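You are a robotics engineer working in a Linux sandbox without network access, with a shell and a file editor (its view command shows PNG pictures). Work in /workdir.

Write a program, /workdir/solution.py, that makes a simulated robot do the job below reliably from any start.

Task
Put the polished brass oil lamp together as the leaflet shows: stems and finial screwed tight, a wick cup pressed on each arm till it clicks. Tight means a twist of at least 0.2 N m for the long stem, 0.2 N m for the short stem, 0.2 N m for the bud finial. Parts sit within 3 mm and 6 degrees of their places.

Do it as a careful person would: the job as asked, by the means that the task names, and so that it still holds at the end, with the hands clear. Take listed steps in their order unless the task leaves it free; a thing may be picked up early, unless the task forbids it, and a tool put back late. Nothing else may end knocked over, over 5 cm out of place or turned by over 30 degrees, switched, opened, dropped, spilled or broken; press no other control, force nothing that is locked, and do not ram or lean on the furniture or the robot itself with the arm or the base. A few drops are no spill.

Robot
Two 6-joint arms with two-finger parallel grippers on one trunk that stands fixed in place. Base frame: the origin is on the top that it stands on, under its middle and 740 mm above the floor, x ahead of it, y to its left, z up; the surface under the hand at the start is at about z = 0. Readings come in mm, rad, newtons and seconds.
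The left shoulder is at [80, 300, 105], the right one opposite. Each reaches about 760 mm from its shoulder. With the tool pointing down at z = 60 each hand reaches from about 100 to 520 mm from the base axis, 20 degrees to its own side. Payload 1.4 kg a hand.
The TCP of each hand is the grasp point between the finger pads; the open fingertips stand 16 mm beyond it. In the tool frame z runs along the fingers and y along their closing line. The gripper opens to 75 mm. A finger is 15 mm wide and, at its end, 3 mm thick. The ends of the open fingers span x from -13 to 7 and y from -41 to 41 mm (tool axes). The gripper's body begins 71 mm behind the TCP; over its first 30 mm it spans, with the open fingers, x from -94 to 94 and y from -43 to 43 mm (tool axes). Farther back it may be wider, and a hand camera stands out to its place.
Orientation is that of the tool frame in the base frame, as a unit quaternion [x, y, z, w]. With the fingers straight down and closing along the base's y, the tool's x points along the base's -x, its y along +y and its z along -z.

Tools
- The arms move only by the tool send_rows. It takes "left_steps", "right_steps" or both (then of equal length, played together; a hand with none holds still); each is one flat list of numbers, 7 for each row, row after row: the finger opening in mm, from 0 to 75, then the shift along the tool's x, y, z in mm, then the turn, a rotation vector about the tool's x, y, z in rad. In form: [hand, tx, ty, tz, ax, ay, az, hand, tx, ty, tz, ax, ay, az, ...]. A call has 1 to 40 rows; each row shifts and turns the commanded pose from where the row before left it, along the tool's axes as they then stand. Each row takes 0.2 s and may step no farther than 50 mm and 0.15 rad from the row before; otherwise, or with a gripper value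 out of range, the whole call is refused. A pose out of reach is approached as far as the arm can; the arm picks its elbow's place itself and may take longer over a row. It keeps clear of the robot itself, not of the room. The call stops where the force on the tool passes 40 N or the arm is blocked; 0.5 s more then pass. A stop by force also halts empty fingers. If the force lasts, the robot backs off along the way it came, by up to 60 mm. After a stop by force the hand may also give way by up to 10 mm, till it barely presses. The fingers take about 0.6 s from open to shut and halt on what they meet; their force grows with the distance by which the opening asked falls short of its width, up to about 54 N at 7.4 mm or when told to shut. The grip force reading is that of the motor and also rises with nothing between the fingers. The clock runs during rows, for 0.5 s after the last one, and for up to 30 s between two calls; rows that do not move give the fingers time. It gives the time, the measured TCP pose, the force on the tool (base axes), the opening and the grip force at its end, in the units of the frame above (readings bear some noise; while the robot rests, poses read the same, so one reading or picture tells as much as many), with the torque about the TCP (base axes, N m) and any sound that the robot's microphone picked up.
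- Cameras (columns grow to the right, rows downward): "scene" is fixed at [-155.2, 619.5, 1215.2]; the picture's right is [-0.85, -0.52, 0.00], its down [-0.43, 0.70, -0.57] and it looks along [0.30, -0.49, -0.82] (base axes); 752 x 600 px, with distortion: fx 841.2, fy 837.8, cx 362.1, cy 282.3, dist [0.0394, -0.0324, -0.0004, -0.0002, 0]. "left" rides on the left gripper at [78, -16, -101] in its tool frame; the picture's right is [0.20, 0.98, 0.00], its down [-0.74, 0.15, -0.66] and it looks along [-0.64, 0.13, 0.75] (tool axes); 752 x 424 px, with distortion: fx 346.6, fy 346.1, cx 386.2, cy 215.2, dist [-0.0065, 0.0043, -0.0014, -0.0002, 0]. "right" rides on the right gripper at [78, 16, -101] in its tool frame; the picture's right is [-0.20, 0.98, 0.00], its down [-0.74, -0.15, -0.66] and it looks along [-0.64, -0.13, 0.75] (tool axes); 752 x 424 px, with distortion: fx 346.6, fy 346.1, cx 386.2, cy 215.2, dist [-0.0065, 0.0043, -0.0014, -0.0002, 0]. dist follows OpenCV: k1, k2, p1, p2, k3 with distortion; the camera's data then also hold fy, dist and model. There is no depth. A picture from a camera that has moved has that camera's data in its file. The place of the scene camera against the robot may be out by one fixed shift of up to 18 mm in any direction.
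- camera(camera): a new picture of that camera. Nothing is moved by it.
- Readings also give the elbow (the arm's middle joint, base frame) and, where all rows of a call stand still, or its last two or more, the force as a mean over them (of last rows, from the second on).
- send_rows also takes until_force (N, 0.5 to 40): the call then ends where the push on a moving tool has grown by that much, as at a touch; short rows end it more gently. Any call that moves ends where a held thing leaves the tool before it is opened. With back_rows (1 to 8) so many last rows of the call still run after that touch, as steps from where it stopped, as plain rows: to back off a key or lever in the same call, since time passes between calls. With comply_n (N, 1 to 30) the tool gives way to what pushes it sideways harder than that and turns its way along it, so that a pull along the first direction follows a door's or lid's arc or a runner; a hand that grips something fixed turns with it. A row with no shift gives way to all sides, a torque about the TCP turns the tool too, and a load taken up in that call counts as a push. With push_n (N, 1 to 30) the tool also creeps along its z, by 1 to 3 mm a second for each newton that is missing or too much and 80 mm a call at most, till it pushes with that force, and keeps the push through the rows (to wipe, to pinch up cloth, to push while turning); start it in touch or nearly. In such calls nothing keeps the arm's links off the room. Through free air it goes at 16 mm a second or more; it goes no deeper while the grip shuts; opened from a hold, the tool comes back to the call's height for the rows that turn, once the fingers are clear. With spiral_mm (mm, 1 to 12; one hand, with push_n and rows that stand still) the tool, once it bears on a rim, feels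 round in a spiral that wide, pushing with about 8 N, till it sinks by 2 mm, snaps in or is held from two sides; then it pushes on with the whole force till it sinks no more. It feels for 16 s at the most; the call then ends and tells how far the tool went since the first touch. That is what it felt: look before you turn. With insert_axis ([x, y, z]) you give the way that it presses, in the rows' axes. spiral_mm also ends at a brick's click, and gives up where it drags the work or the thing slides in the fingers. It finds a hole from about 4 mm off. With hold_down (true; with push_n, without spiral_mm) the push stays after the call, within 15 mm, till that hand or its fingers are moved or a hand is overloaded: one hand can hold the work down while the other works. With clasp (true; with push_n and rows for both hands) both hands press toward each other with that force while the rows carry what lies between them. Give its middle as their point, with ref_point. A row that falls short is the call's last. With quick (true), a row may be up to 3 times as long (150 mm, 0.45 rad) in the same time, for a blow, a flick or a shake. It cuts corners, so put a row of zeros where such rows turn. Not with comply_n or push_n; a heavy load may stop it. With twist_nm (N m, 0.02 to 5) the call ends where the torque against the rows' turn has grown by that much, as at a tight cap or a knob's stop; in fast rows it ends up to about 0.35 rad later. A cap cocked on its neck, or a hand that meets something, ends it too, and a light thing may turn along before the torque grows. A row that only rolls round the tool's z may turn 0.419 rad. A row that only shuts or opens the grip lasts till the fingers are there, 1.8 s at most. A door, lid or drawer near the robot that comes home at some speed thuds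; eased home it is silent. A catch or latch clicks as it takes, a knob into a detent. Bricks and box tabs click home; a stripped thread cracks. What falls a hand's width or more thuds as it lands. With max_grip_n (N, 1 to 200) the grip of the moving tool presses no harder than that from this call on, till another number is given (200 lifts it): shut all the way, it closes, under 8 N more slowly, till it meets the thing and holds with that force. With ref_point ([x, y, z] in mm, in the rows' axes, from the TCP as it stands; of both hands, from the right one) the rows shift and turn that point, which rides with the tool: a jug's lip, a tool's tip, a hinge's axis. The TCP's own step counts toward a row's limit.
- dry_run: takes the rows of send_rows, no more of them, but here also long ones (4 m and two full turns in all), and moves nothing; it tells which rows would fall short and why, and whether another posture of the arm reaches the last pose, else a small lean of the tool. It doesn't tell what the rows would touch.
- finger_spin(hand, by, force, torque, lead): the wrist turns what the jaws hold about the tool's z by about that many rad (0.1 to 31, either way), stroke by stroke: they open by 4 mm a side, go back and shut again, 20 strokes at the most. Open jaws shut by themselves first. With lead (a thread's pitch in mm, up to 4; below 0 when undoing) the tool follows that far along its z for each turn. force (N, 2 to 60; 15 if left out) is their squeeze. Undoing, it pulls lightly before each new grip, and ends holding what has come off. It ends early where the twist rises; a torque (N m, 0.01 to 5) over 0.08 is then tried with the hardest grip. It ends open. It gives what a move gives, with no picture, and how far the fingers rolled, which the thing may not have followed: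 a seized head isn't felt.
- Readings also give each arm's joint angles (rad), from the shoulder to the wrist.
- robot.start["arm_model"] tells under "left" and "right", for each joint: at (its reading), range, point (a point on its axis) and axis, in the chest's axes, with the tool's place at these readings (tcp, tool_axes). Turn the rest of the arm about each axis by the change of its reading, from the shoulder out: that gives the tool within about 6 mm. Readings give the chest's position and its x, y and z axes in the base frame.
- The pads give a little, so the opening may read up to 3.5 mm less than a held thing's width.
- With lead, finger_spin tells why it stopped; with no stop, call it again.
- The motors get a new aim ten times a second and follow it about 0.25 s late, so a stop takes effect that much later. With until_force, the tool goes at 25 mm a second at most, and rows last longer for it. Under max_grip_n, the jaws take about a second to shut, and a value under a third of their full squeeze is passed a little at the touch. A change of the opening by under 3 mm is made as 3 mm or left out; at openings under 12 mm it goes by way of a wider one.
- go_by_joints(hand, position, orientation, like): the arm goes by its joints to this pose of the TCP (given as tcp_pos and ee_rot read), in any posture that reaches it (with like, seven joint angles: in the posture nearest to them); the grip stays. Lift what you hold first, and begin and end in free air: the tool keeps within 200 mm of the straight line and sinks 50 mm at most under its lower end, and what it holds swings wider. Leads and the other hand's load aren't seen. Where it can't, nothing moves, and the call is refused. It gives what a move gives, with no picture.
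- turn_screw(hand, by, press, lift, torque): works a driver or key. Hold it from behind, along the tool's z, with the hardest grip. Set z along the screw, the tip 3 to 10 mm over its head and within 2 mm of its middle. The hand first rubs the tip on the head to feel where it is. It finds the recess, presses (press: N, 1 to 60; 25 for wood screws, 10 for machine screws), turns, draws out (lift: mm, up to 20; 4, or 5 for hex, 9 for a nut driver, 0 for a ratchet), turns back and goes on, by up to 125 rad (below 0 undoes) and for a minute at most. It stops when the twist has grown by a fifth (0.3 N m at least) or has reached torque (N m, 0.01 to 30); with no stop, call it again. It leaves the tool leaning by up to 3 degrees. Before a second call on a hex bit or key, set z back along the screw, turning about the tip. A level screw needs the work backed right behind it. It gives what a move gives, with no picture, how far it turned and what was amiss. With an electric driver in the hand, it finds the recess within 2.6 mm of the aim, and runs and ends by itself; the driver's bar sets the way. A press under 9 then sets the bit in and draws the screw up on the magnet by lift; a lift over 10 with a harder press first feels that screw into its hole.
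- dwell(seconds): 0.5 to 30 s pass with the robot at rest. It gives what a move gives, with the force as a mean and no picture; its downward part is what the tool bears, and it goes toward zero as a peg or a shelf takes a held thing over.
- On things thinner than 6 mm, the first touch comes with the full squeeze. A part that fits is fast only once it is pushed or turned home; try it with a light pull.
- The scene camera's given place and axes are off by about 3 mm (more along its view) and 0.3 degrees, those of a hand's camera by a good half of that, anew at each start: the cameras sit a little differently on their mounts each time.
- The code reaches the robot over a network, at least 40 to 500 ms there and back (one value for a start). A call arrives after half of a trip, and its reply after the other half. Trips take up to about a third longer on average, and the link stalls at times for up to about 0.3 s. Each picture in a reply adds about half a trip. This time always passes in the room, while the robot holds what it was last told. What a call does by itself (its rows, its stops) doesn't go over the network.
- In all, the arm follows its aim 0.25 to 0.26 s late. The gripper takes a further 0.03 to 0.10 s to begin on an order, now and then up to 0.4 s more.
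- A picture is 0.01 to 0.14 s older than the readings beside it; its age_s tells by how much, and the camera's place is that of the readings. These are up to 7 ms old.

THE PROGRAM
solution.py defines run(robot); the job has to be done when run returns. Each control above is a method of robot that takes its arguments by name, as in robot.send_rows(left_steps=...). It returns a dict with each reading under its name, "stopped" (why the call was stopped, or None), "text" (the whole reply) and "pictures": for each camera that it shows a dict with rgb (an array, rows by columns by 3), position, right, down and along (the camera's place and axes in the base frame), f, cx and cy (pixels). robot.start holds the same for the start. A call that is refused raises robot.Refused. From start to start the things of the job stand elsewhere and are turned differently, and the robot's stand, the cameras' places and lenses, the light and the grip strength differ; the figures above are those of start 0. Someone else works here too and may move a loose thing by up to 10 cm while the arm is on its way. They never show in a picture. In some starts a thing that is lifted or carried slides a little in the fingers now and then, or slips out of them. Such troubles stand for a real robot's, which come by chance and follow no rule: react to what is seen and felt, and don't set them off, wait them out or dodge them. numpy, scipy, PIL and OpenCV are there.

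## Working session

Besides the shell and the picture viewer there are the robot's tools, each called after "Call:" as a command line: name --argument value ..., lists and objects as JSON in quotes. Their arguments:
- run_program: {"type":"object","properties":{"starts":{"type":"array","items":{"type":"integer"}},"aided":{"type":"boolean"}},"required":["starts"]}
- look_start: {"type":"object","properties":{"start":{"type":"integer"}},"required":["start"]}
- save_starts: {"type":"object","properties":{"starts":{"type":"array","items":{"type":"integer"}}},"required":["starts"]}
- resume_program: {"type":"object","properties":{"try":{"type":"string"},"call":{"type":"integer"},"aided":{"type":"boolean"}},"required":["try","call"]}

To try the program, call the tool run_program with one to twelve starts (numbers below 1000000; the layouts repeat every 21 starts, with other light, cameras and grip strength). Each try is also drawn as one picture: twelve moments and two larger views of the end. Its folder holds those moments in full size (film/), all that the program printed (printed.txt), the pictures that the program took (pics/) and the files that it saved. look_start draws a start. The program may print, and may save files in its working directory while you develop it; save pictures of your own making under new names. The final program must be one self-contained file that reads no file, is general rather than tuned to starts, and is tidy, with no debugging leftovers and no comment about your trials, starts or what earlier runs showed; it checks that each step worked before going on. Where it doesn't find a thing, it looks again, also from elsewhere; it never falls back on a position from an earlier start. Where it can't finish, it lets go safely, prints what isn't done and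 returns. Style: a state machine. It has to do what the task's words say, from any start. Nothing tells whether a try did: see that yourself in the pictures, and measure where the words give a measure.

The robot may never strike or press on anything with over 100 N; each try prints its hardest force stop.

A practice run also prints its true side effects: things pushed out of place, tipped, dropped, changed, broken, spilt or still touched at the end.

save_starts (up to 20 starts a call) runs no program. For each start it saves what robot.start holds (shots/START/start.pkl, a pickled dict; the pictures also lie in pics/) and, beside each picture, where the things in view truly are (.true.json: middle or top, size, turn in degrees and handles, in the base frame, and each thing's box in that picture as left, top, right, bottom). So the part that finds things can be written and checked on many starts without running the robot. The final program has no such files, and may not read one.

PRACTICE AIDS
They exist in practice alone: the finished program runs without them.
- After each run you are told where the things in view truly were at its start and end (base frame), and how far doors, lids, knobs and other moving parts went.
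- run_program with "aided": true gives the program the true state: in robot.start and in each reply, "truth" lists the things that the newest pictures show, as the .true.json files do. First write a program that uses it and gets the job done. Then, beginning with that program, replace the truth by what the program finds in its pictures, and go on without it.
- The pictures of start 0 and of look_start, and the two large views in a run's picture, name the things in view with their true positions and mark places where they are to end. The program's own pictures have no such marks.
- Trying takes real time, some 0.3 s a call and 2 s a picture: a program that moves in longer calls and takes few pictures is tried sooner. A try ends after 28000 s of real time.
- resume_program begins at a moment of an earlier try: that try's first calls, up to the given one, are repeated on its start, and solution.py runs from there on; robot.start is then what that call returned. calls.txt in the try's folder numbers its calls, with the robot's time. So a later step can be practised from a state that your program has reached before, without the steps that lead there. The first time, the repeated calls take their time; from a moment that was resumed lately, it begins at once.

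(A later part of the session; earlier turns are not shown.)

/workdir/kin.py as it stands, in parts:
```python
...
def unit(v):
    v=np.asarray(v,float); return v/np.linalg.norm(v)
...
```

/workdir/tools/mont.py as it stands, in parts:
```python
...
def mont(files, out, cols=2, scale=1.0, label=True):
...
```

Call:
run_program --starts '[0]' --aided true

```text
start 0: the program ran to its end; ended at 295 s after 224 calls; force stops 0; side effects: none; picture: runs/006_start0/film.png
truly, at the start (base frame, mm): lamp foot middle [322.0, 39.0, 46.0], turned -5.0 degrees; wide drip dish middle [280.0, 282.0, 10.0], turned -4.0 degrees; large bead middle [391.0, 246.0, 14.0], turned 72.0 degrees; five-armed ring middle [468.0, -250.0, 12.0], turned -15.0 degrees; small bead middle [521.0, 40.0, 10.0], turned 86.0 degrees; small star dish middle [494.0, 138.0, 11.0], turned 105.0 degrees; long stem middle [86.0, 106.0, 14.0], turned -46.0 degrees; short stem middle [291.0, -87.0, 13.0], turned -163.0 degrees; bud finial middle [456.0, -431.0, 13.0], turned -61.0 degrees; wick cup middle [321.0, -250.0, 11.0], turned 125.0 degrees; wick cup middle [146.0, -51.0, 11.0], turned 23.0 degrees; wick cup middle [225.0, -223.0, 11.0], turned -63.0 degrees; wick cup middle [366.0, -472.0, 11.0], turned 112.0 degrees; wick cup middle [299.0, -389.0, 11.0], turned 164.0 degrees; leaflet middle [689.0, -51.0, 133.0], turned -88.0 degrees
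truly, at the end (base frame, mm): lamp foot middle [322.0, 39.0, 46.0], turned -5.0 degrees; wide drip dish middle [280.0, 282.0, 10.0], turned -4.0 degrees; large bead middle [391.0, 246.0, 14.0], turned 72.0 degrees; five-armed ring middle [468.0, -250.0, 12.0], turned -15.0 degrees; small bead middle [521.0, 40.0, 10.0], turned 86.0 degrees; small star dish middle [494.0, 138.0, 11.0], turned 105.0 degrees; short stem middle [291.0, -87.0, 13.0], turned -163.0 degrees; bud finial middle [456.0, -431.0, 13.0], turned -61.0 degrees; wick cup middle [321.0, -250.0, 11.0], turned 125.0 degrees; wick cup middle [146.0, -51.0, 11.0], turned 23.0 degrees; wick cup middle [225.0, -223.0, 11.0], turned -63.0 degrees; wick cup middle [366.0, -472.0, 11.0], turned 112.0 degrees; wick cup middle [299.0, -389.0, 11.0], turned 164.0 degrees
 -0.72 10.36]
right t 267.7 cmd [ 334.   -373.02   67.  ] err [ 2.8   0.42 -0.4 ] [ 0.24 -0.32 -0.23] F [0.7, 0.4, 0.6] w 75.0 None
    qerr [ 1.2   8.64 -7.35 -2.62 -0.69  7.36]
right t 269.5 cmd [ 334.   -373.02  135.  ] err [ 1.4   1.02 -3.1 ] [ 0.19  0.27 -0.27] F [-0.6, 0.3, -1.1] w 75.0 None
    qerr [ 1.2  12.82  0.8  -1.96 -0.69  9.36]
right t 273.4 cmd [ 293.34 -481.94  135.  ] err [ 1.26  2.54 -1.5 ] [ 0.01 -0.01 -0.25] F [-3.0, 2.0, -2.3] w 75.0 None
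    qerr [ 9.23 -3.88  9.27 -8.7   1.61 13.7 ]
right t 274.8 cmd [ 293.34 -481.94   67.  ] err [ 1.56 -0.36  1.2 ] [-0.19 -0.15 -0.29] F [2.0, -1.6, 1.7] w 75.0 None
    qerr [ 2.23 -2.76 -2.17 -2.37  1.61 10.7 ]
right t 276.6 cmd [ 293.34 -481.94  135.  ] err [ 0.16  1.24 -2.4 ] [ 0.32  0.4  -0.31] F [-0.8, 2.2, -2.3] w 75.0 None
    qerr [ 4.23  3.12  7.27 -5.69  1.61 10.7 ]
right t 278.7 cmd [ 279.14 -377.31  135.01] err [ 2.36  0.51 -0.91] [ 0.25 -0.03  0.01] F [1.0, -1.9, 0.8] w 75.0 None
    qerr [ 1.47  8.62 -4.14 -4.66 -3.74  3.21]
right t 280.1 cmd [ 279.14 -377.31   67.  ] err [ 0.46  1.41 -0.1 ] [ 0.32 -0.27  0.01] F [0.9, -1.1, 0.3] w 75.0 None
    qerr [ 1.47 -3.63  3.17 -2.75 -5.73  3.22]
right t 281.9 cmd [ 279.14 -377.31  135.  ] err [-1.14  2.11 -3.1 ] [0.42 0.29 0.01] F [-0.9, -0.5, -1.3] w 75.0 None
    qerr [ 1.47  0.61 13.85 -5.66 -5.73  3.22]
right t 283.9 cmd [ 262.47 -347.11  135.  ] err [ 0.33  0.31 -1.4 ] [ 0.46  0.19 -0.17] F [2.4, -0.9, 1.2] w 75.0 None
    qerr [-4.72  4.66  1.58 -2.63 -8.58 -0.39]
right t 285.1 cmd [ 262.47 -347.11   67.  ] err [ 0.53  1.21 -1.1 ] [ 0.52 -0.32 -0.13] F [0.8, -1.8, 1.6] w 75.0 None
    qerr [-1.72 -2.75  5.65 -7.28 -8.58  2.61]
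right t 287.1 cmd [ 262.47 -347.11  135.  ] err [ 0.63  2.51 -2.8 ] [ 0.66  0.36 -0.28] F [-0.6, -0.1, -2.4] w 75.0 None
    qerr [ 4.28  6.66  6.58 -4.62 -7.58  9.61]
right t 288.9 cmd [ 287.34 -346.1   135.  ] err [ 0.96  1.3  -2.  ] [-0.21  0.06 -0.04] F [-1.4, 0.8, -0.9] w 75.0 None
    qerr [ 6.16  1.08  7.2  -9.31  1.96  9.09]
right t 290.2 cmd [ 287.34 -346.1    78.21] err [ 2.66 -0.5   1.19] [-0.3  -0.29 -0.31] F [-0.1, 1.3, 1.3] w 75.0 None
    qerr [  3.16   2.26 -10.18  -0.1    2.96   7.09]
right t 292.1 cmd [ 287.34 -346.1   135.  ] err [-0.14 -0.1  -1.3 ] [ 0.02  0.46 -0.29] F [-1.1, 1.1, -1.2] w 75.0 None
    qerr [1.16 4.08 0.2  0.69 2.96 7.09]
right t 294.3 cmd [ 250. -500.  200.] err [ 1.9  0.2 -2.3] [ 0.33  0.35 -0.05] F [2.9, -1.3, 2.4] w 75.0 None
    qerr [ 6.76 10.52 -0.07 -0.1   4.44  6.28]
```

```bash
cd /workdir && cat > tools/ld.py <<'EOF'
import pickle,glob,cv2,json,numpy as np,sys
sys.path.insert(0,'/workdir')
from kin import *
np.set_printoptions(precision=2,suppress=True,linewidth=170)
def load(run):
    run=glob.glob(f'/workdir/runs/{run:03d}_*')[0] if isinstance(run,int) else run
    L=pickle.load(open(run+'/log.pkl','rb'))
    fs=sorted((f for f in glob.glob(run+'/pics/*.png') if '/000_' not in f),key=lambda f:int(f.split('/')[-1].split('_')[0]))
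    n0=sum(n=='camera' for n,_,_ in L); fs=fs[len(fs)-n0:]
    out=[]; last=L[0][2]; k=0
    for i,(n,kw,d) in enumerate(L):
        if 'left_tcp_pos' in d: last=d
        if n=='camera':
            c=kw['camera']; p=dict(d['pictures'][c]); p['file']=fs[k]; k+=1; p['cam']=c; p['read']=last; p['truth']=d.get('truth'); p['call']=i
            p['rgb']=cv2.imread(p['file'])[:,:,::-1].copy(); out.append(p)
    return L,out
def proj(p,X):
    X=np.atleast_2d(X)-p['position']; z=X@p['along']
    return np.c_[X@p['right']/z*p['f']+p['cx'],X@p['down']/z*p['fy']+p['cy']],z
EOF
python3 - <<'EOF'
import sys; sys.path.insert(0,'tools')
from ld import *; from mont import mont
L,P=load(6); print(len(P))
ims=[]
for p in P[0:64:4]:
    im=p['rgb'][:,:,::-1].copy()
    for t in L[0][2]['truth']:
        u,z=proj(p,t['centre'])
        if z[0]>0: cv2.drawMarker(im,tuple(int(v) for v in u[0]),(0,255,0),0,12)
    ims.append(im)
mont(ims[:15],'my/m1.jpg',3,0.85)
EOF
```

```text
69
```

View /workdir/my/m1.jpg

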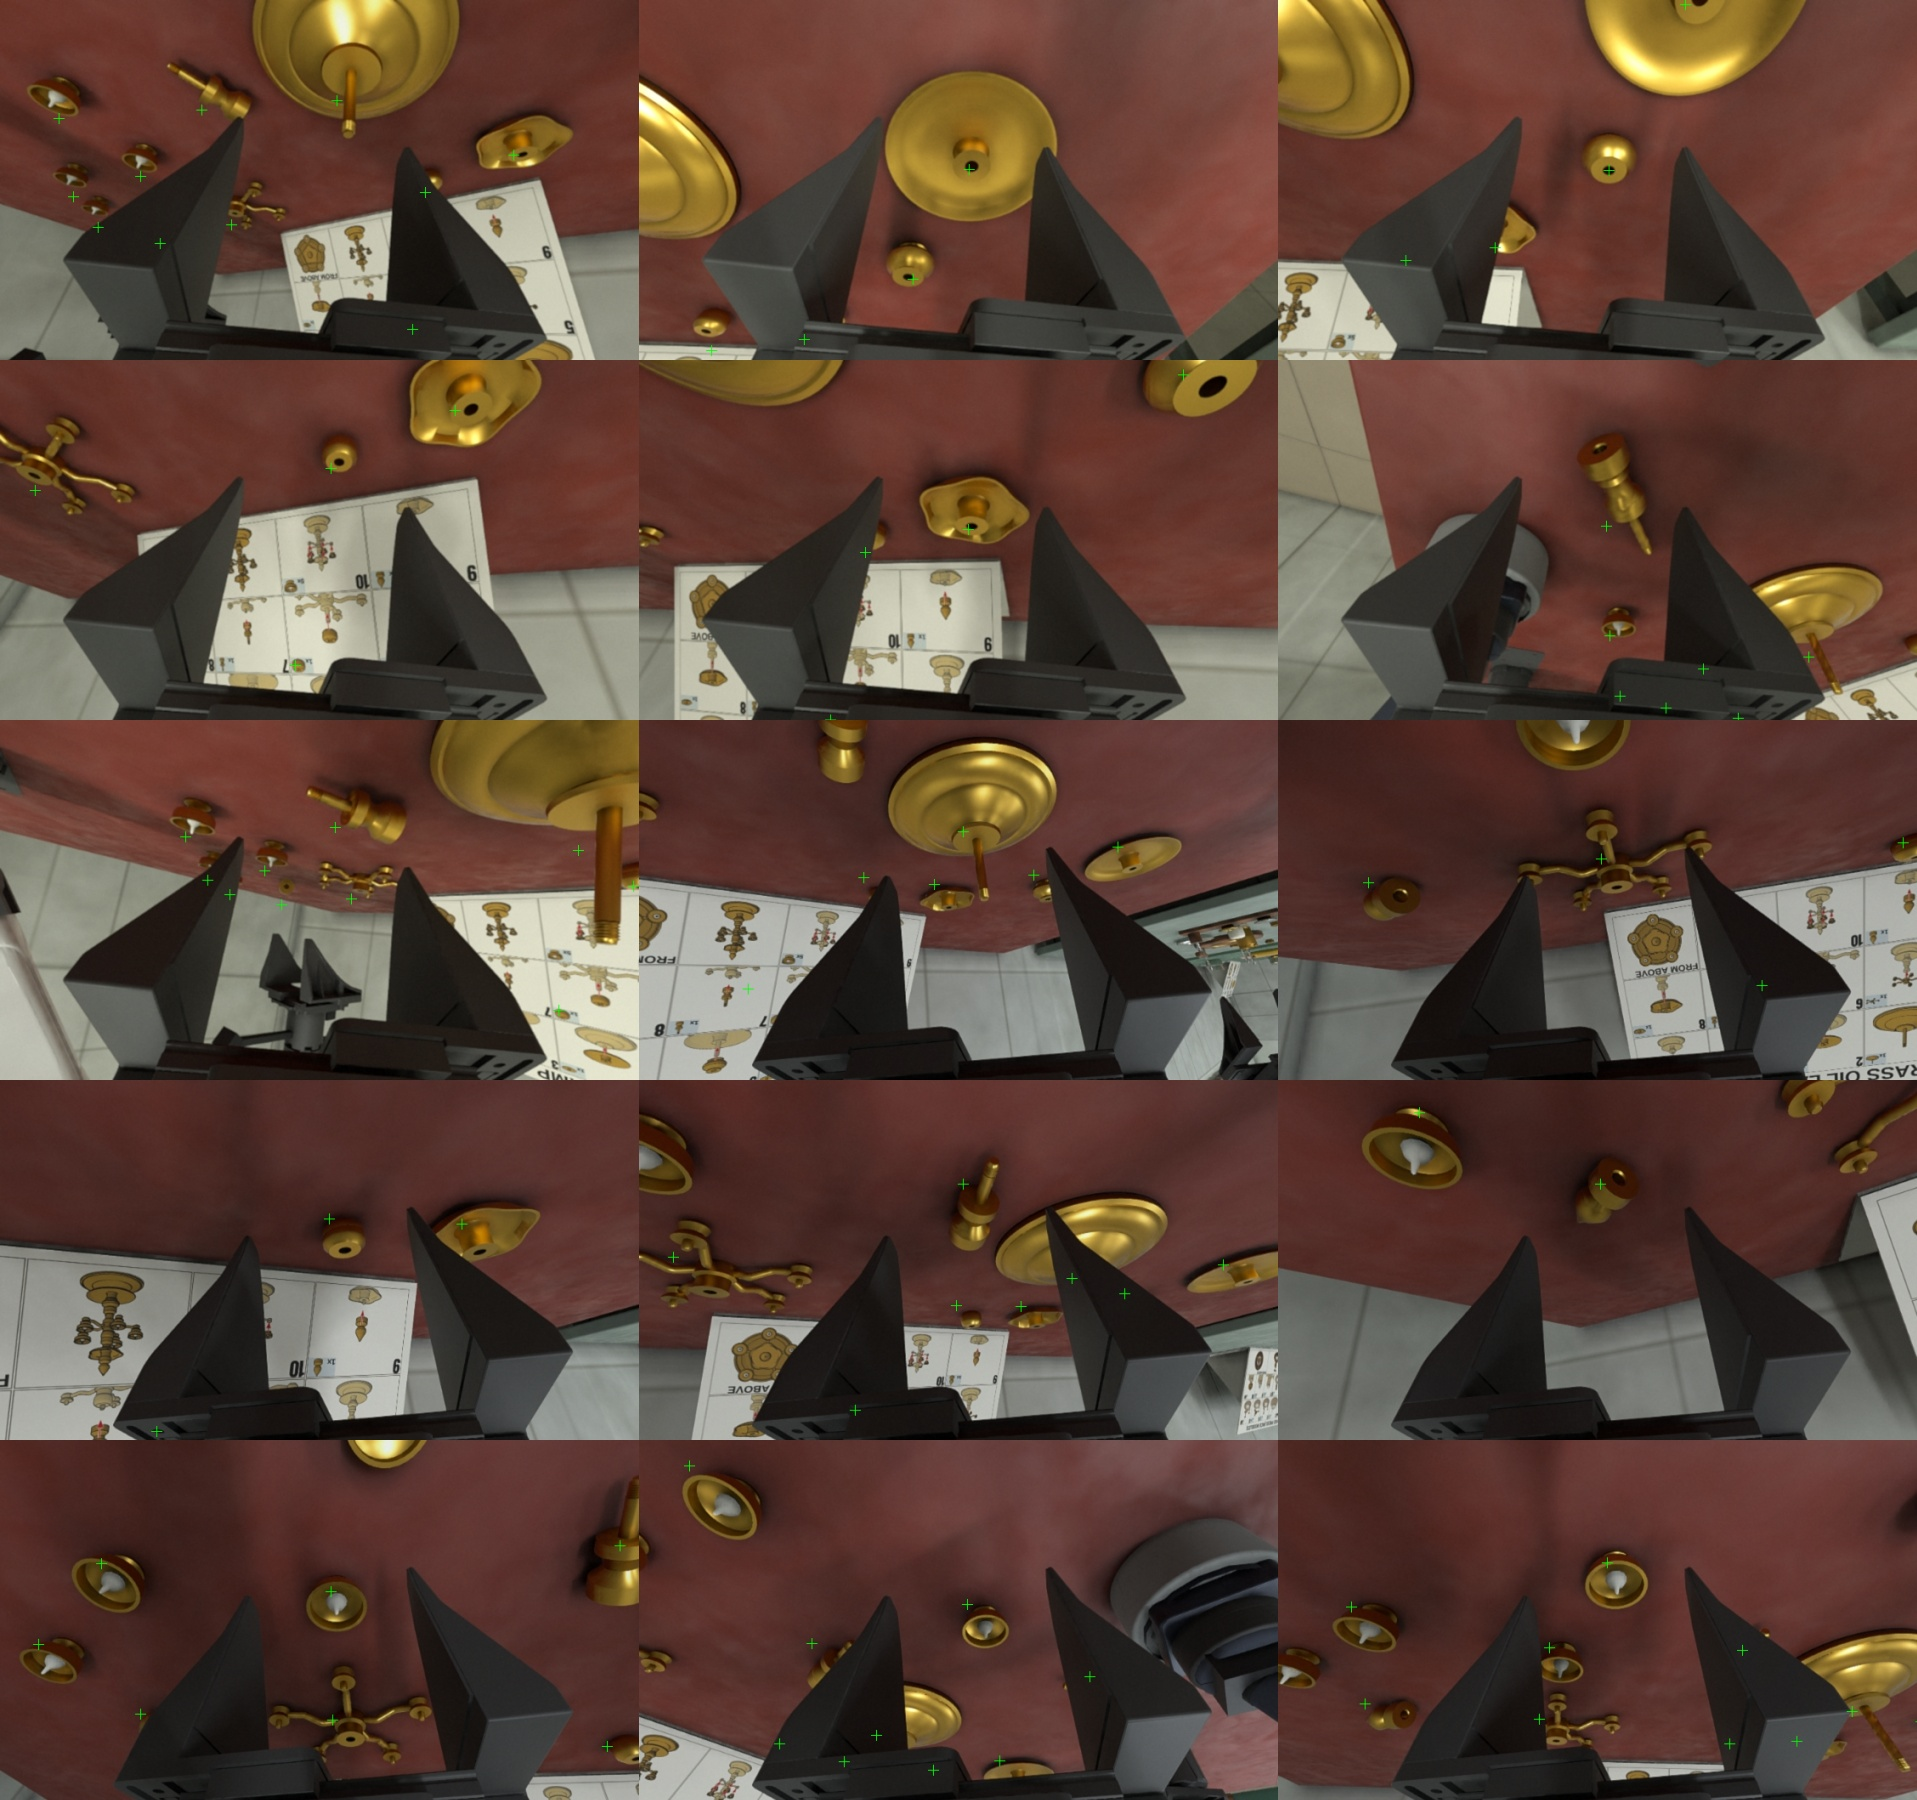

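```bash
cd /workdir && python3 - <<'EOF'
import sys; sys.path.insert(0,'tools')
from ld import *; from mont import mont
L,P=load(6)
for s in range(0,40,2):
    o=''
    for c in ('scene','left','right'):
        im=cv2.imread(f'shots/{s}/pics/000_{c}.png')[:,:,::-1].astype(np.float32)
        b=cv2.GaussianBlur(im,(0,0),1.5)
        m=(b[...,0]>1.35*b[...,1])&(b[...,2]>0.7*b[...,1])&(b[...,0]>40)
        gr=b[...,1][m]/b[...,0][m]; bg=b[...,2][m]/b[...,1][m]
        n=(im-b)[cv2.erode(m.astype(np.uint8),np.ones((9,9)))>0].std(0)
        o+=f' | {np.median(b[m],0).round()} gr{np.percentile(gr,[2,50,98])} bg{np.percentile(bg,[2,50,98])} n{n.mean():.1f}'
    print(s,o)
ims=[]
for p in [P[i] for i in (0,24,32,44)]:
    b=cv2.GaussianBlur(p['rgb'].astype(np.float32),(0,0),0.7)
    v=(b[...,1]-b[...,2])/(b[...,1]+b[...,2]+6)
    ims+=[p['rgb'][:,:,::-1].copy(),cv2.applyColorMap(np.clip(v*400,0,255).astype(np.uint8),cv2.COLORMAP_TURBO)]
mont(ims,'my/m1.jpg',2,1)
EOF
```

```text
0  | [78. 39. 33.] gr[0.45 0.51 0.64] bg[0.77 0.84 0.9 ] n1.7 | [103.  57.  47.] gr[0.5  0.55 0.62] bg[0.79 0.83 0.87] n0.9 | [85. 45. 40.] gr[0.49 0.54 0.6 ] bg[0.84 0.89 0.93] n0.8
2  | [90. 46. 39.] gr[0.46 0.52 0.66] bg[0.79 0.86 0.91] n0.8 | [88. 47. 40.] gr[0.48 0.53 0.61] bg[0.81 0.87 0.91] n1.7 | [83. 43. 37.] gr[0.47 0.52 0.59] bg[0.81 0.87 0.91] n1.9
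4  | [99. 51. 43.] gr[0.47 0.52 0.61] bg[0.79 0.86 0.9 ] n1.8 | [121.  68.  60.] gr[0.51 0.58 0.73] bg[0.82 0.89 0.95] n2.2 | [94. 50. 43.] gr[0.48 0.53 0.67] bg[0.81 0.87 0.93] n1.6
6  | [81. 43. 37.] gr[0.47 0.54 0.65] bg[0.8  0.86 0.92] n1.2 | [112.  60.  53.] gr[0.49 0.54 0.61] bg[0.83 0.88 0.91] n1.0 | [85. 43. 36.] gr[0.46 0.51 0.58] bg[0.77 0.83 0.87] n1.3
8  | [83. 46. 40.] gr[0.49 0.56 0.69] bg[0.82 0.88 0.94] n0.8 | [96. 53. 46.] gr[0.5  0.54 0.62] bg[0.83 0.88 0.92] n1.6 | [89. 47. 41.] gr[0.48 0.53 0.59] bg[0.81 0.86 0.9 ] n1.9
10  | [94. 51. 46.] gr[0.5  0.56 0.67] bg[0.83 0.9  0.95] n1.3 | [124.  69.  60.] gr[0.51 0.55 0.63] bg[0.83 0.88 0.92] n0.7 | [79. 41. 35.] gr[0.47 0.53 0.6 ] bg[0.8  0.86 0.9 ] n2.1
12  | [101.  57.  52.] gr[0.5  0.57 0.69] bg[0.83 0.91 0.95] n1.5 | [107.  51.  39.] gr[0.44 0.48 0.56] bg[0.72 0.77 0.82] n1.0 | [87. 43. 37.] gr[0.46 0.51 0.58] bg[0.8  0.86 0.92] n2.2
14  | [95. 51. 44.] gr[0.47 0.53 0.67] bg[0.79 0.87 0.92] n1.8 | [114.  62.  53.] gr[0.49 0.54 0.62] bg[0.81 0.86 0.91] n0.7 | [89. 44. 36.] gr[0.46 0.51 0.58] bg[0.77 0.82 0.87] n1.2
16  | [86. 47. 40.] gr[0.49 0.55 0.67] bg[0.79 0.85 0.91] n1.1 | [106.  52.  42.] gr[0.45 0.49 0.56] bg[0.76 0.81 0.84] n1.0 | [88. 45. 38.] gr[0.47 0.53 0.59] bg[0.78 0.84 0.89] n1.9
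18  | [86. 46. 41.] gr[0.48 0.54 0.64] bg[0.82 0.89 0.94] n1.3 | [95. 50. 43.] gr[0.48 0.54 0.61] bg[0.82 0.87 0.91] n1.6 | [90. 47. 40.] gr[0.48 0.53 0.6 ] bg[0.8  0.85 0.89] n1.1
20  | [92. 47. 40.] gr[0.45 0.51 0.64] bg[0.79 0.85 0.9 ] n1.2 | [116.  62.  54.] gr[0.5  0.56 0.71] bg[0.8  0.87 0.93] n2.1 | [101.  52.  45.] gr[0.46 0.52 0.64] bg[0.82 0.87 0.94] n0.9
22  | [84. 44. 39.] gr[0.45 0.53 0.66] bg[0.79 0.88 0.92] n1.1 | [109.  60.  52.] gr[0.5  0.56 0.63] bg[0.82 0.87 0.91] n1.1 | [89. 49. 41.] gr[0.5  0.56 0.63] bg[0.8  0.84 0.89] n1.0
24  | [105.  60.  55.] gr[0.5  0.58 0.7 ] bg[0.85 0.93 0.98] n2.3 | [101.  54.  48.] gr[0.5  0.55 0.62] bg[0.85 0.9  0.95] n1.4 | [92. 49. 43.] gr[0.49 0.54 0.61] bg[0.84 0.89 0.92] n0.9
26  | [76. 42. 37.] gr[0.49 0.57 0.68] bg[0.82 0.9  0.96] n1.7 | [106.  55.  47.] gr[0.48 0.54 0.68] bg[0.79 0.85 0.92] n1.2 | [78. 43. 38.] gr[0.49 0.56 0.66] bg[0.83 0.9  0.96] n2.2
28  | [77. 41. 35.] gr[0.46 0.53 0.65] bg[0.78 0.87 0.92] n2.2 | [90. 47. 41.] gr[0.48 0.53 0.6 ] bg[0.83 0.88 0.91] n1.2 | [81. 42. 36.] gr[0.48 0.52 0.6 ] bg[0.81 0.85 0.9 ] n0.7
30  | [94. 51. 43.] gr[0.48 0.54 0.66] bg[0.77 0.85 0.9 ] n1.6 | [104.  56.  49.] gr[0.5  0.55 0.62] bg[0.82 0.87 0.91] n1.9 | [91. 50. 44.] gr[0.51 0.56 0.63] bg[0.84 0.89 0.93] n0.7
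32  | [89. 45. 39.] gr[0.45 0.51 0.64] bg[0.79 0.86 0.92] n0.8 | [128.  68.  59.] gr[0.49 0.54 0.62] bg[0.83 0.88 0.92] n2.2 | [82. 44. 38.] gr[0.49 0.54 0.61] bg[0.81 0.87 0.91] n1.9
34  | [84. 47. 41.] gr[0.49 0.56 0.69] bg[0.81 0.88 0.95] n1.8 | [100.  53.  45.] gr[0.48 0.53 0.61] bg[0.81 0.86 0.91] n1.1 | [94. 46. 38.] gr[0.46 0.51 0.57] bg[0.79 0.84 0.88] n1.2
36  | [85. 45. 38.] gr[0.48 0.53 0.65] bg[0.8  0.86 0.91] n0.9 | [111.  60.  52.] gr[0.49 0.53 0.61] bg[0.81 0.86 0.9 ] n0.7 | [95. 49. 41.] gr[0.48 0.53 0.59] bg[0.79 0.84 0.88] n0.9
38  | [87. 48. 43.] gr[0.49 0.56 0.68] bg[0.81 0.89 0.94] n1.2 | [122.  65.  57.] gr[0.5  0.54 0.62] bg[0.83 0.87 0.91] n1.3 | [100.  52.  43.] gr[0.47 0.53 0.59] bg[0.79 0.85 0.9 ] n2.1
```

View /workdir/my/m1.jpg

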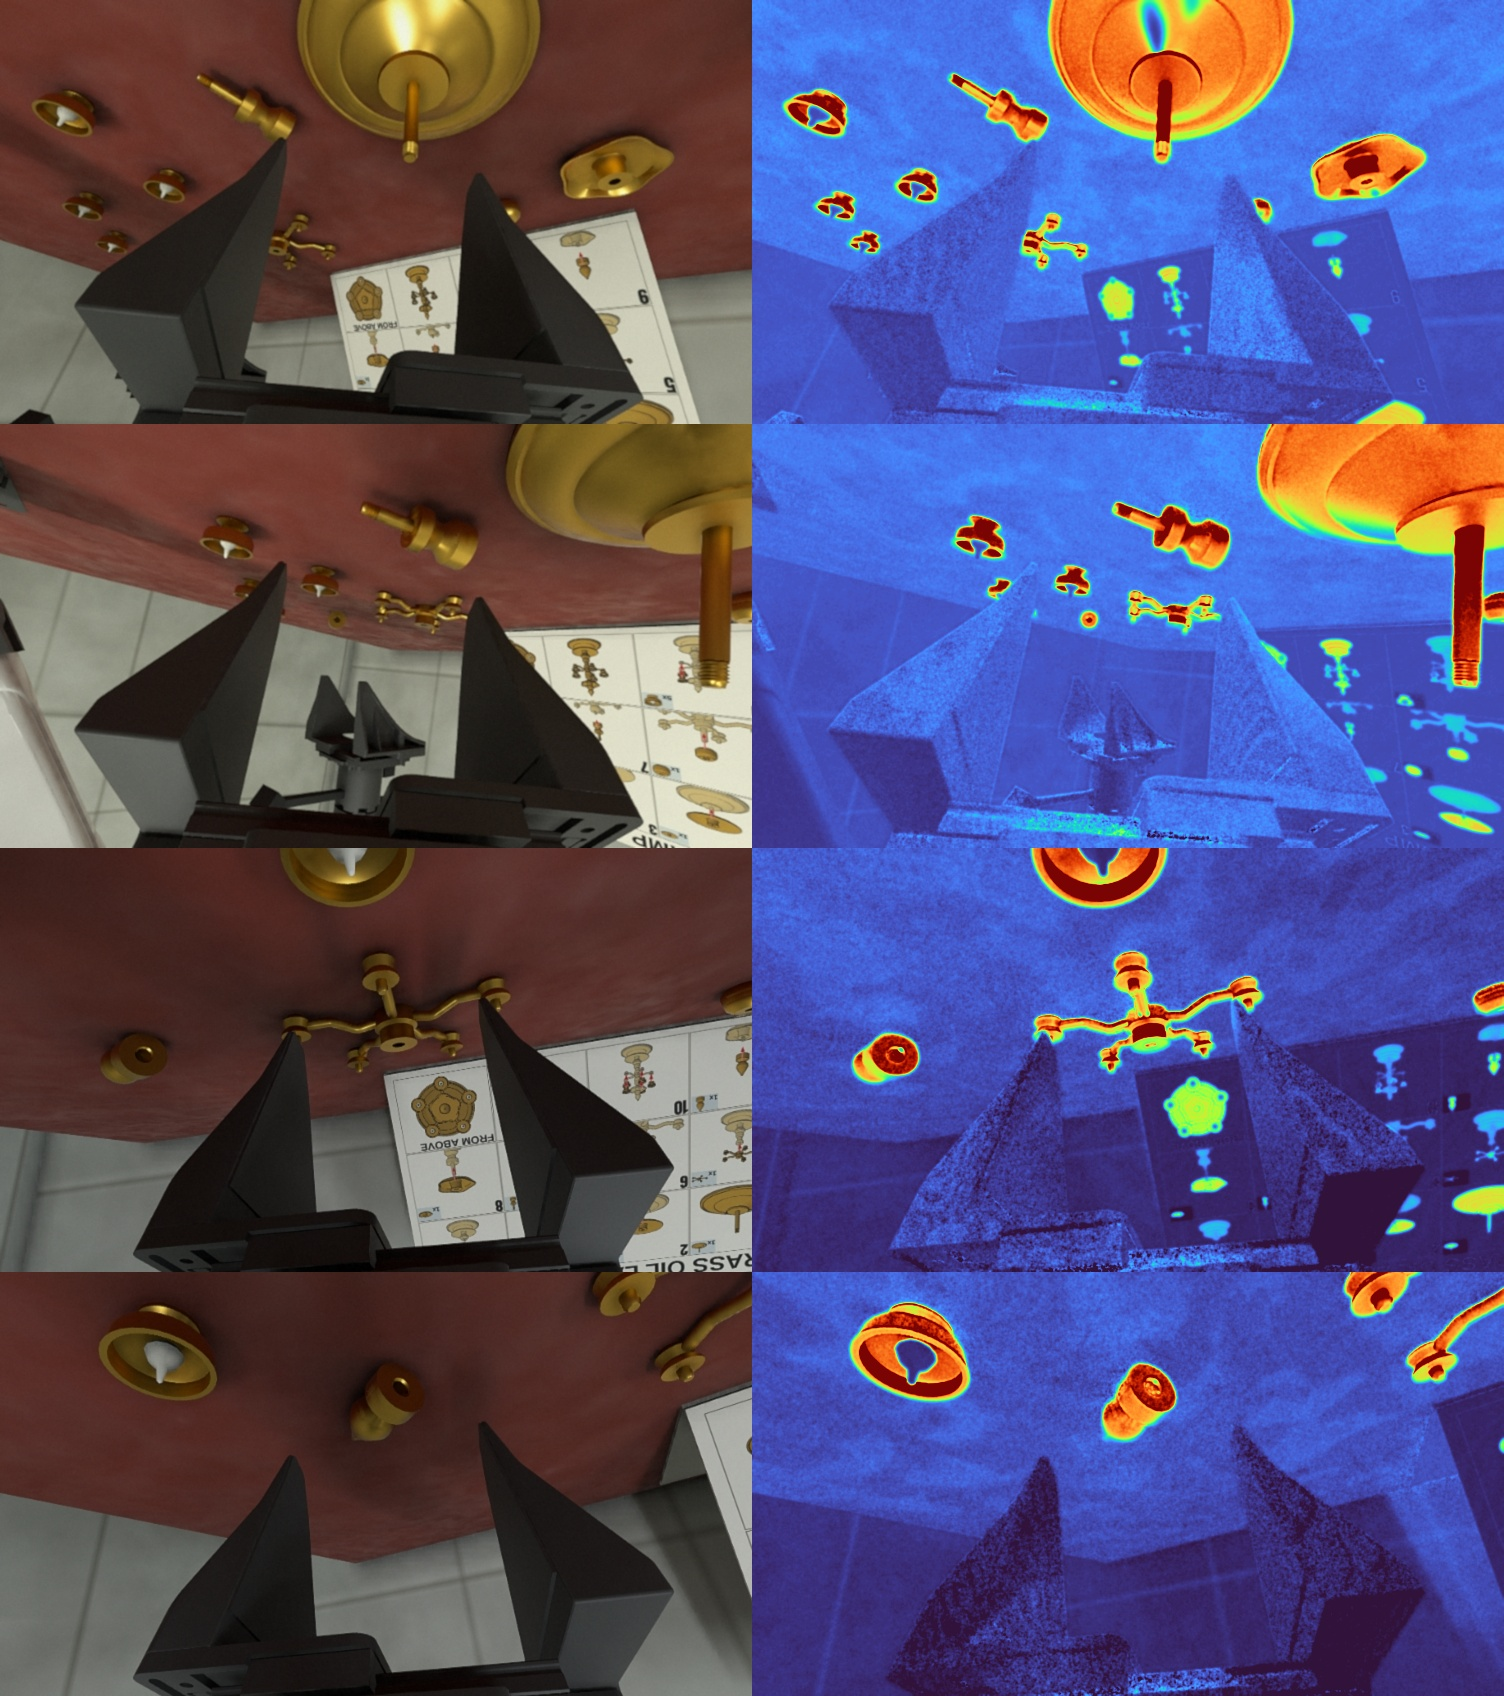

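```bash
cd /workdir && cat > tools/cal0.py <<'EOF'
import sys; sys.path.insert(0,'tools')
from ld import *; from mont import mont
from scipy.optimize import least_squares
from scipy import ndimage as ndi
L,P=load(6)
T=[t for t in L[0][2]['truth'] if t['name']!='leaflet']
K={s:Kin(L[0][2],s) for s in ('left','right')}
use=[t for t in T if t['name'] in('wick cup','large bead','small bead','small star dish','bud finial')]
C=np.array([t['centre'] for t in use])
for p in P:
    if p['cam']=='scene': continue
    b=cv2.GaussianBlur(p['rgb'].astype(np.float32),(0,0),0.7)
    m=ndi.binary_fill_holes((b[...,1]-b[...,2])/(b[...,1]+b[...,2]+6)>0.38)
    n,lab,st,cen=cv2.connectedComponentsWithStats(m.astype(np.uint8))
    p['blobs']=np.array([[s[0]+s[2]/2-.5,s[1]+s[3]/2-.5] for s in st[1:] if s[4]>60 and s[0]>0 and s[1]>0 and s[0]+s[2]<752]).reshape(-1,2)
    s=p['cam']; p['q']=np.array(p['read'][s+'_joint angles'])[J6]
    tp,tR=K[s].fk(p['q']); Rc=np.c_[p['right'],p['down'],p['along']]
    p['mount']=(tR.T@(p['position']-tp),tR.T@Rc); p['tp']=tp
    p['fkerr']=tp-p['read'][s+'_tcp_pos']
out={}
for s in K:
    Q=[p for p in P if p['cam']==s]
    print('fk',np.std([p['fkerr'] for p in Q],0),np.mean([p['fkerr'] for p in Q],0),'mount',np.mean([p['mount'][0] for p in Q],0),np.std([p['mount'][0] for p in Q],0))
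    def pose(x,p):
        tp,tR=K[s].fk(p['q']+x[:6]); tp=tp+tR@x[9:12]; tR=tR@rot(x[6:9])
        return tp+tR@p['mount'][0],tR@p['mount'][1]
    def pr(x,p):
        c,R=pose(x,p); X=(C-c)@R
        return np.where(X[:,2:]>30,X[:,:2]/X[:,2:]*346.4+[p['cx'],p['cy']],1e4)
    x=np.zeros(12); x[7]=0.06*(1 if s=='left' else -1)*float(sys.argv[1])
    for gate in (40,30,20,12,8,6):
        M=[]
        for p in Q:
            if not len(p['blobs']): continue
            u=pr(x,p); D=np.linalg.norm(u[:,None]-p['blobs'],axis=2); i=np.where(D.min(1)<gate)[0]
            if len(i): M.append((p,i,p['blobs'][D.argmin(1)[i]]))
        f=lambda x: np.r_[np.concatenate([(pr(x,p)[i]-b).ravel() for p,i,b in M]),x[:9]/0.05,x[9:]/5]
        r=least_squares(f,x,loss='soft_l1',x_scale=[.01]*9+[1]*3); x=r.x
        print(s,gate,len(r.fun)//2,np.median(np.abs(r.fun)),np.degrees(x[:9]),x[9:])
    for p in Q: out[p['file']]=pose(x,p)
pickle.dump(out,open('my/poses6.pkl','wb'))
EOF
python3 tools/cal0.py 1
```

```text
fk [0.2  0.23 0.24] [-0.05  0.04 -0.08] mount [ 78.69 -16.72 -99.62] [0.4  0.36 0.43]
left 40 64 2.695807794402498 [ 1.19 -0.95  0.02 -1.95 -0.28 -0.12 -0.47 -0.27 -0.96] [ 3.43  8.2  -1.05]
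left 30 85 1.677429181337999 [ 1.18 -0.85  0.53 -2.69 -0.12  0.21 -0.39 -0.48 -1.4 ] [ 0.32  7.6  -0.76]
left 20 82 1.6490549634332723 [ 1.21 -0.88  0.58 -2.72 -0.15  0.22 -0.47 -0.54 -1.42] [ 0.38  7.87 -0.36]
left 12 73 1.4687643652760016 [ 1.27 -0.89  0.75 -2.96 -0.45  0.24 -0.78 -0.37 -1.51] [ 0.37  9.02 -1.31]
left 8 65 1.3057022112197103 [ 1.57 -0.85  1.5  -3.66 -0.29  0.31 -0.78 -0.65 -1.71] [-0.72 10.27 -3.54]
left 6 61 1.222943808789779 [ 1.7  -0.94  2.24 -4.37 -0.16  0.35 -0.76 -0.79 -1.81] [-1.23 10.61 -5.48]
fk [0.22 0.25 0.26] [ 0.04 -0.07  0.06] mount [  77.11   15.9  -100.97] [0.6  0.6  0.42]
right 40 96 3.3247634991928763 [-0.86  0.7  -1.66  2.71 -0.12  1.13  0.63 -0.42  0.38] [4.45 3.14 7.78]
right 30 116 3.6719493384068045 [-1.01  0.62 -2.59  3.96 -0.2   1.36  0.91 -0.72  0.43] [ 6.17  3.95 11.42]
right 20 112 3.6086346766420263 [-1.01  0.58 -2.61  3.99 -0.23  1.29  0.85 -0.68  0.41] [ 6.21  3.65 11.46]
right 12 95 2.8314252144645877 [-1.08  0.74 -2.97  4.27 -0.17  1.4   0.84 -0.53  0.37] [ 7.61  4.64 10.16]
right 8 66 2.0675566404752317 [-0.98  0.86 -3.38  4.7   0.07  1.45  0.73 -0.53  0.43] [ 8.08  4.26 11.28]
right 6 52 1.366131781210015 [-0.88  0.89 -3.47  4.77  0.2   1.41  0.58 -0.42  0.55] [ 8.14  3.21 12.06]
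```

```bash
cd /workdir && cat > tools/crops.py <<'EOF'
import sys; sys.path.insert(0,'tools')
from ld import *; from mont import mont
L,P=load(6); PO=pickle.load(open('my/poses6.pkl','rb'))
T=[t for t in L[0][2]['truth'] if t['name']!='leaflet']
ims=[]
for name in sys.argv[1:]:
    c=[]
    for t in T:
        if name not in t['name']: continue
        for p in P:
            if p['file'] not in PO: continue
            o,R=PO[p['file']]; X=(np.array(t['centre'])-o)@R
            if X[2]<30: continue
            u=X[:2]/X[2]*346+[386,215]
            if 40<u[0]<710 and 30<u[1] and (u[1]<140 or (300<u[0]<450 and u[1]<300) or (u[0]<180 or u[0]>570) and u[1]<200): c.append((np.linalg.norm(X),p,t,o,R))
    c.sort(key=lambda a:a[0])
    for d,p,t,o,R in c[:6]:
        z=unit(np.array(t['centre'])-o); x=unit(np.cross(z,[0,0,1])); V=np.c_[x,np.cross(z,x),z]
        f=300*d/(max(t['size'])*1.3)
        H=np.array([[346.6,0,386.2],[0,346.1,215.2],[0,0,1]])@R.T@V@np.linalg.inv([[f,0,150],[0,f,150],[0,0,1]])
        im=cv2.warpPerspective(p['rgb'][:,:,::-1],H,(300,300),flags=cv2.WARP_INVERSE_MAP|cv2.INTER_CUBIC)
        im=np.clip(im*1.4,0,255).astype(np.uint8)
        cv2.putText(im,f"{d:.0f} el{np.degrees(-np.arcsin(z[2])):.0f}",(2,12),0,.45,(0,255,0)); ims.append(im)
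    ims+=[ims[0]*0]*(-len(ims)%6)
mont(ims,'my/m1.jpg',6,1)
EOF
python3 tools/crops.py drip "large bead" "small bead" star cup ring
```

```text
(no output)
```

View /workdir/my/m1.jpg

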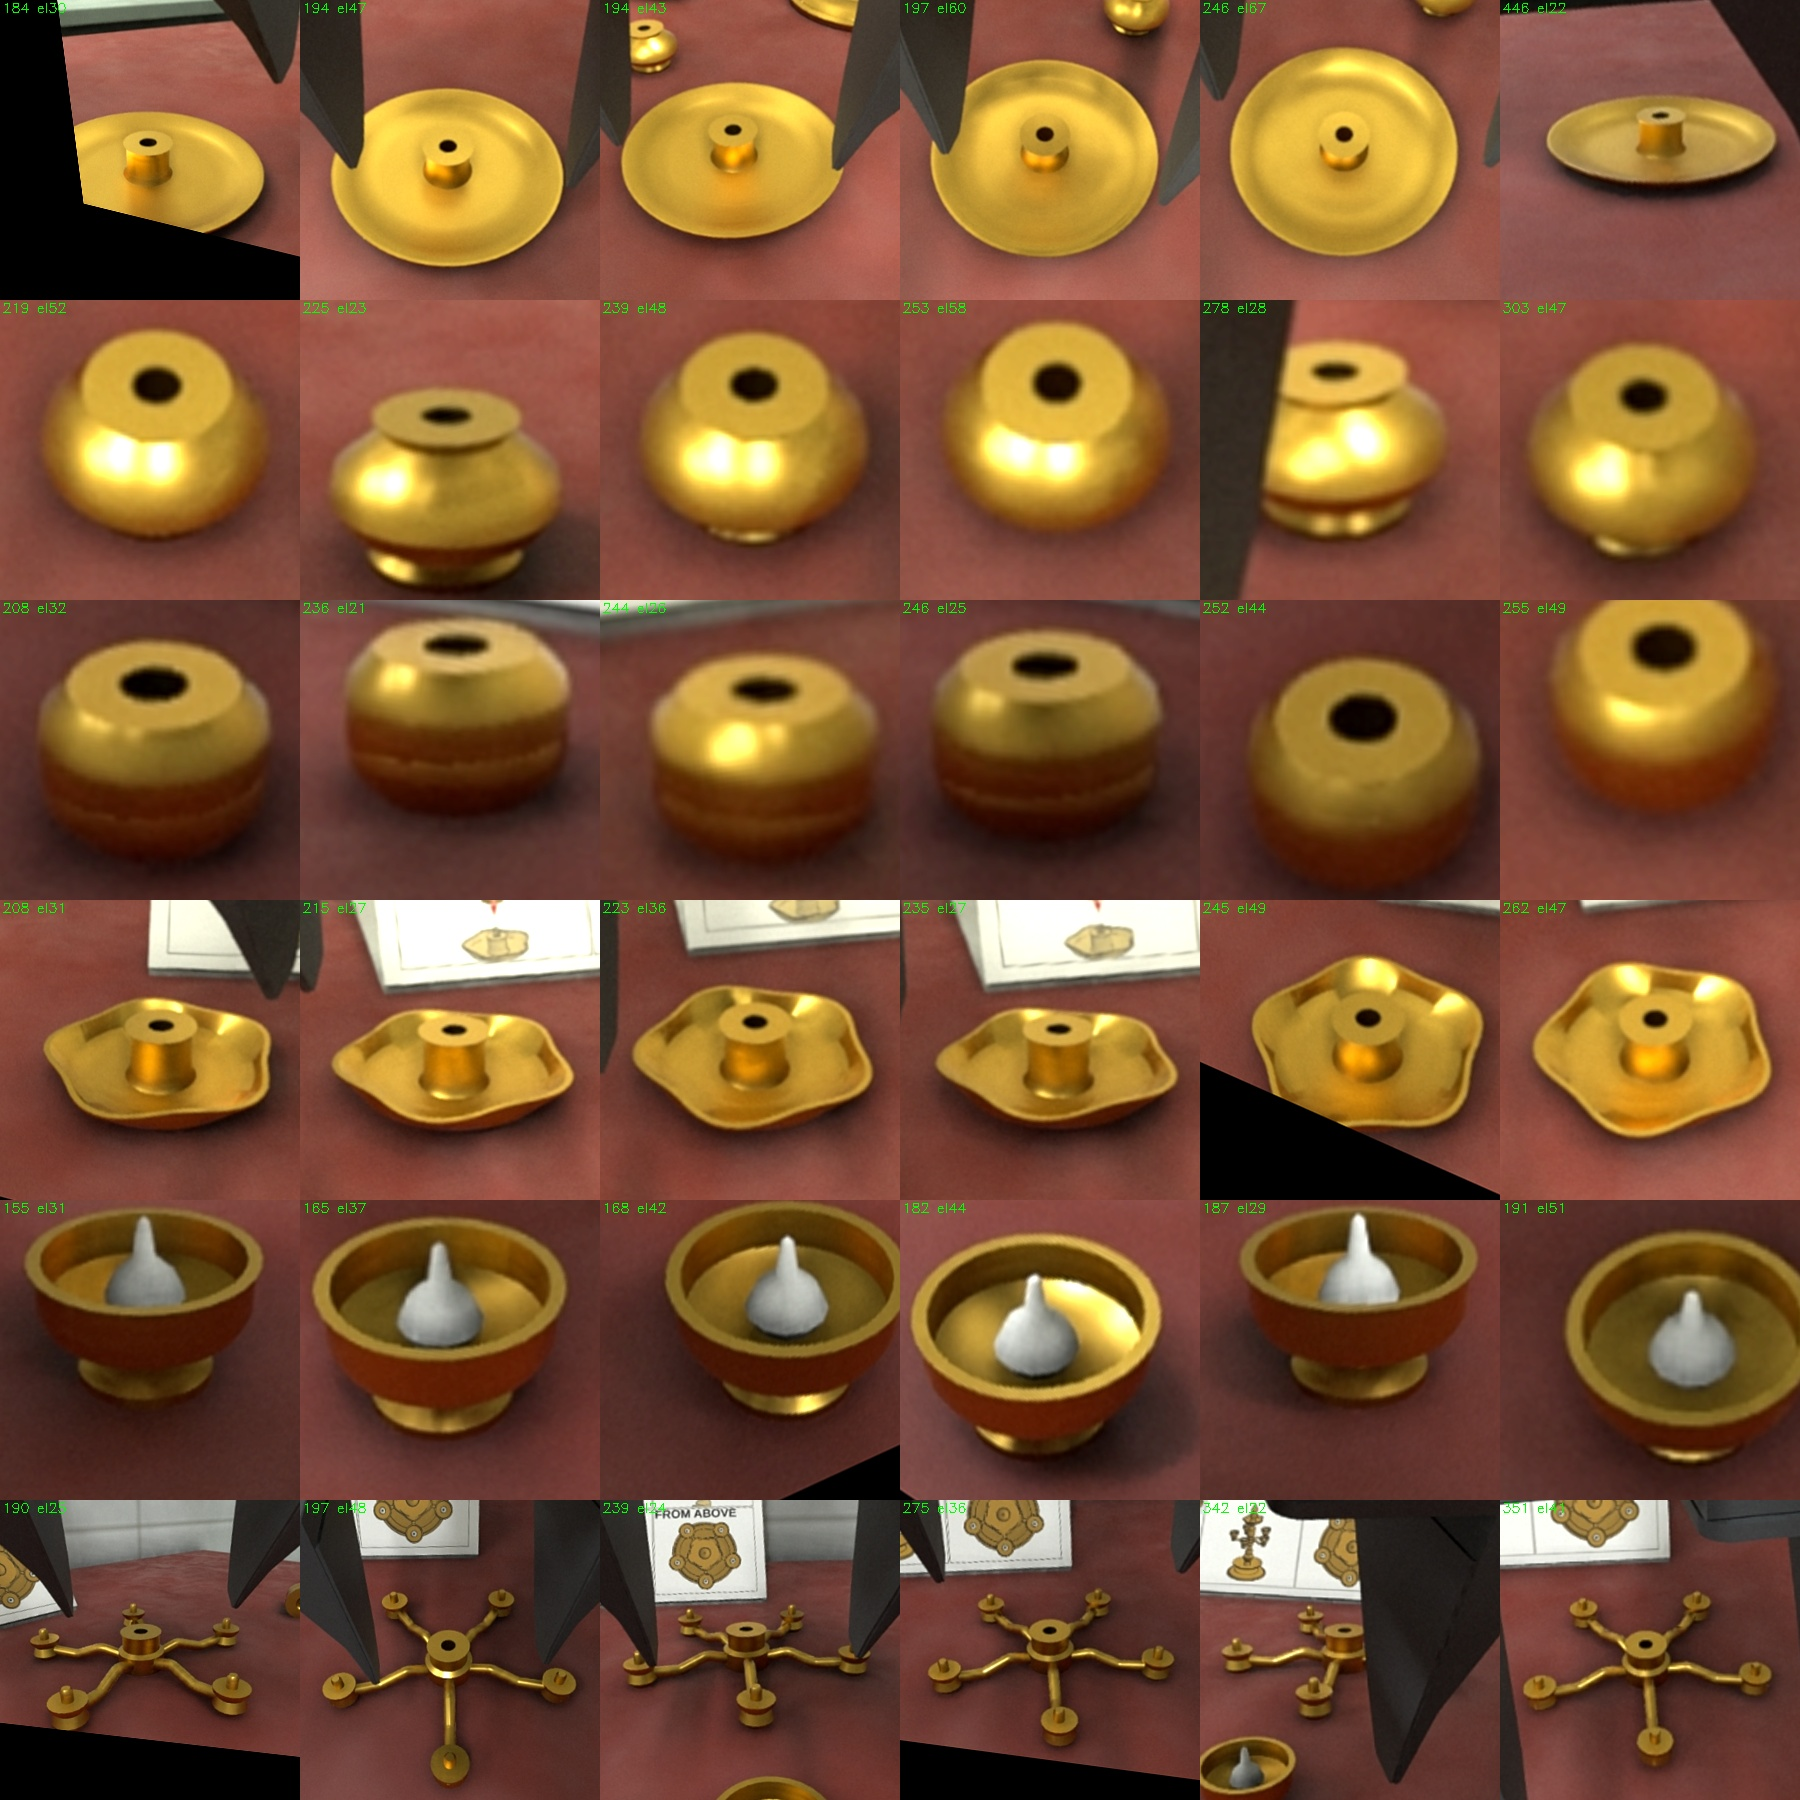

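```bash
cd /workdir && python3 tools/crops.py "long stem" "short stem" finial foot
```

```text
(no output)
```

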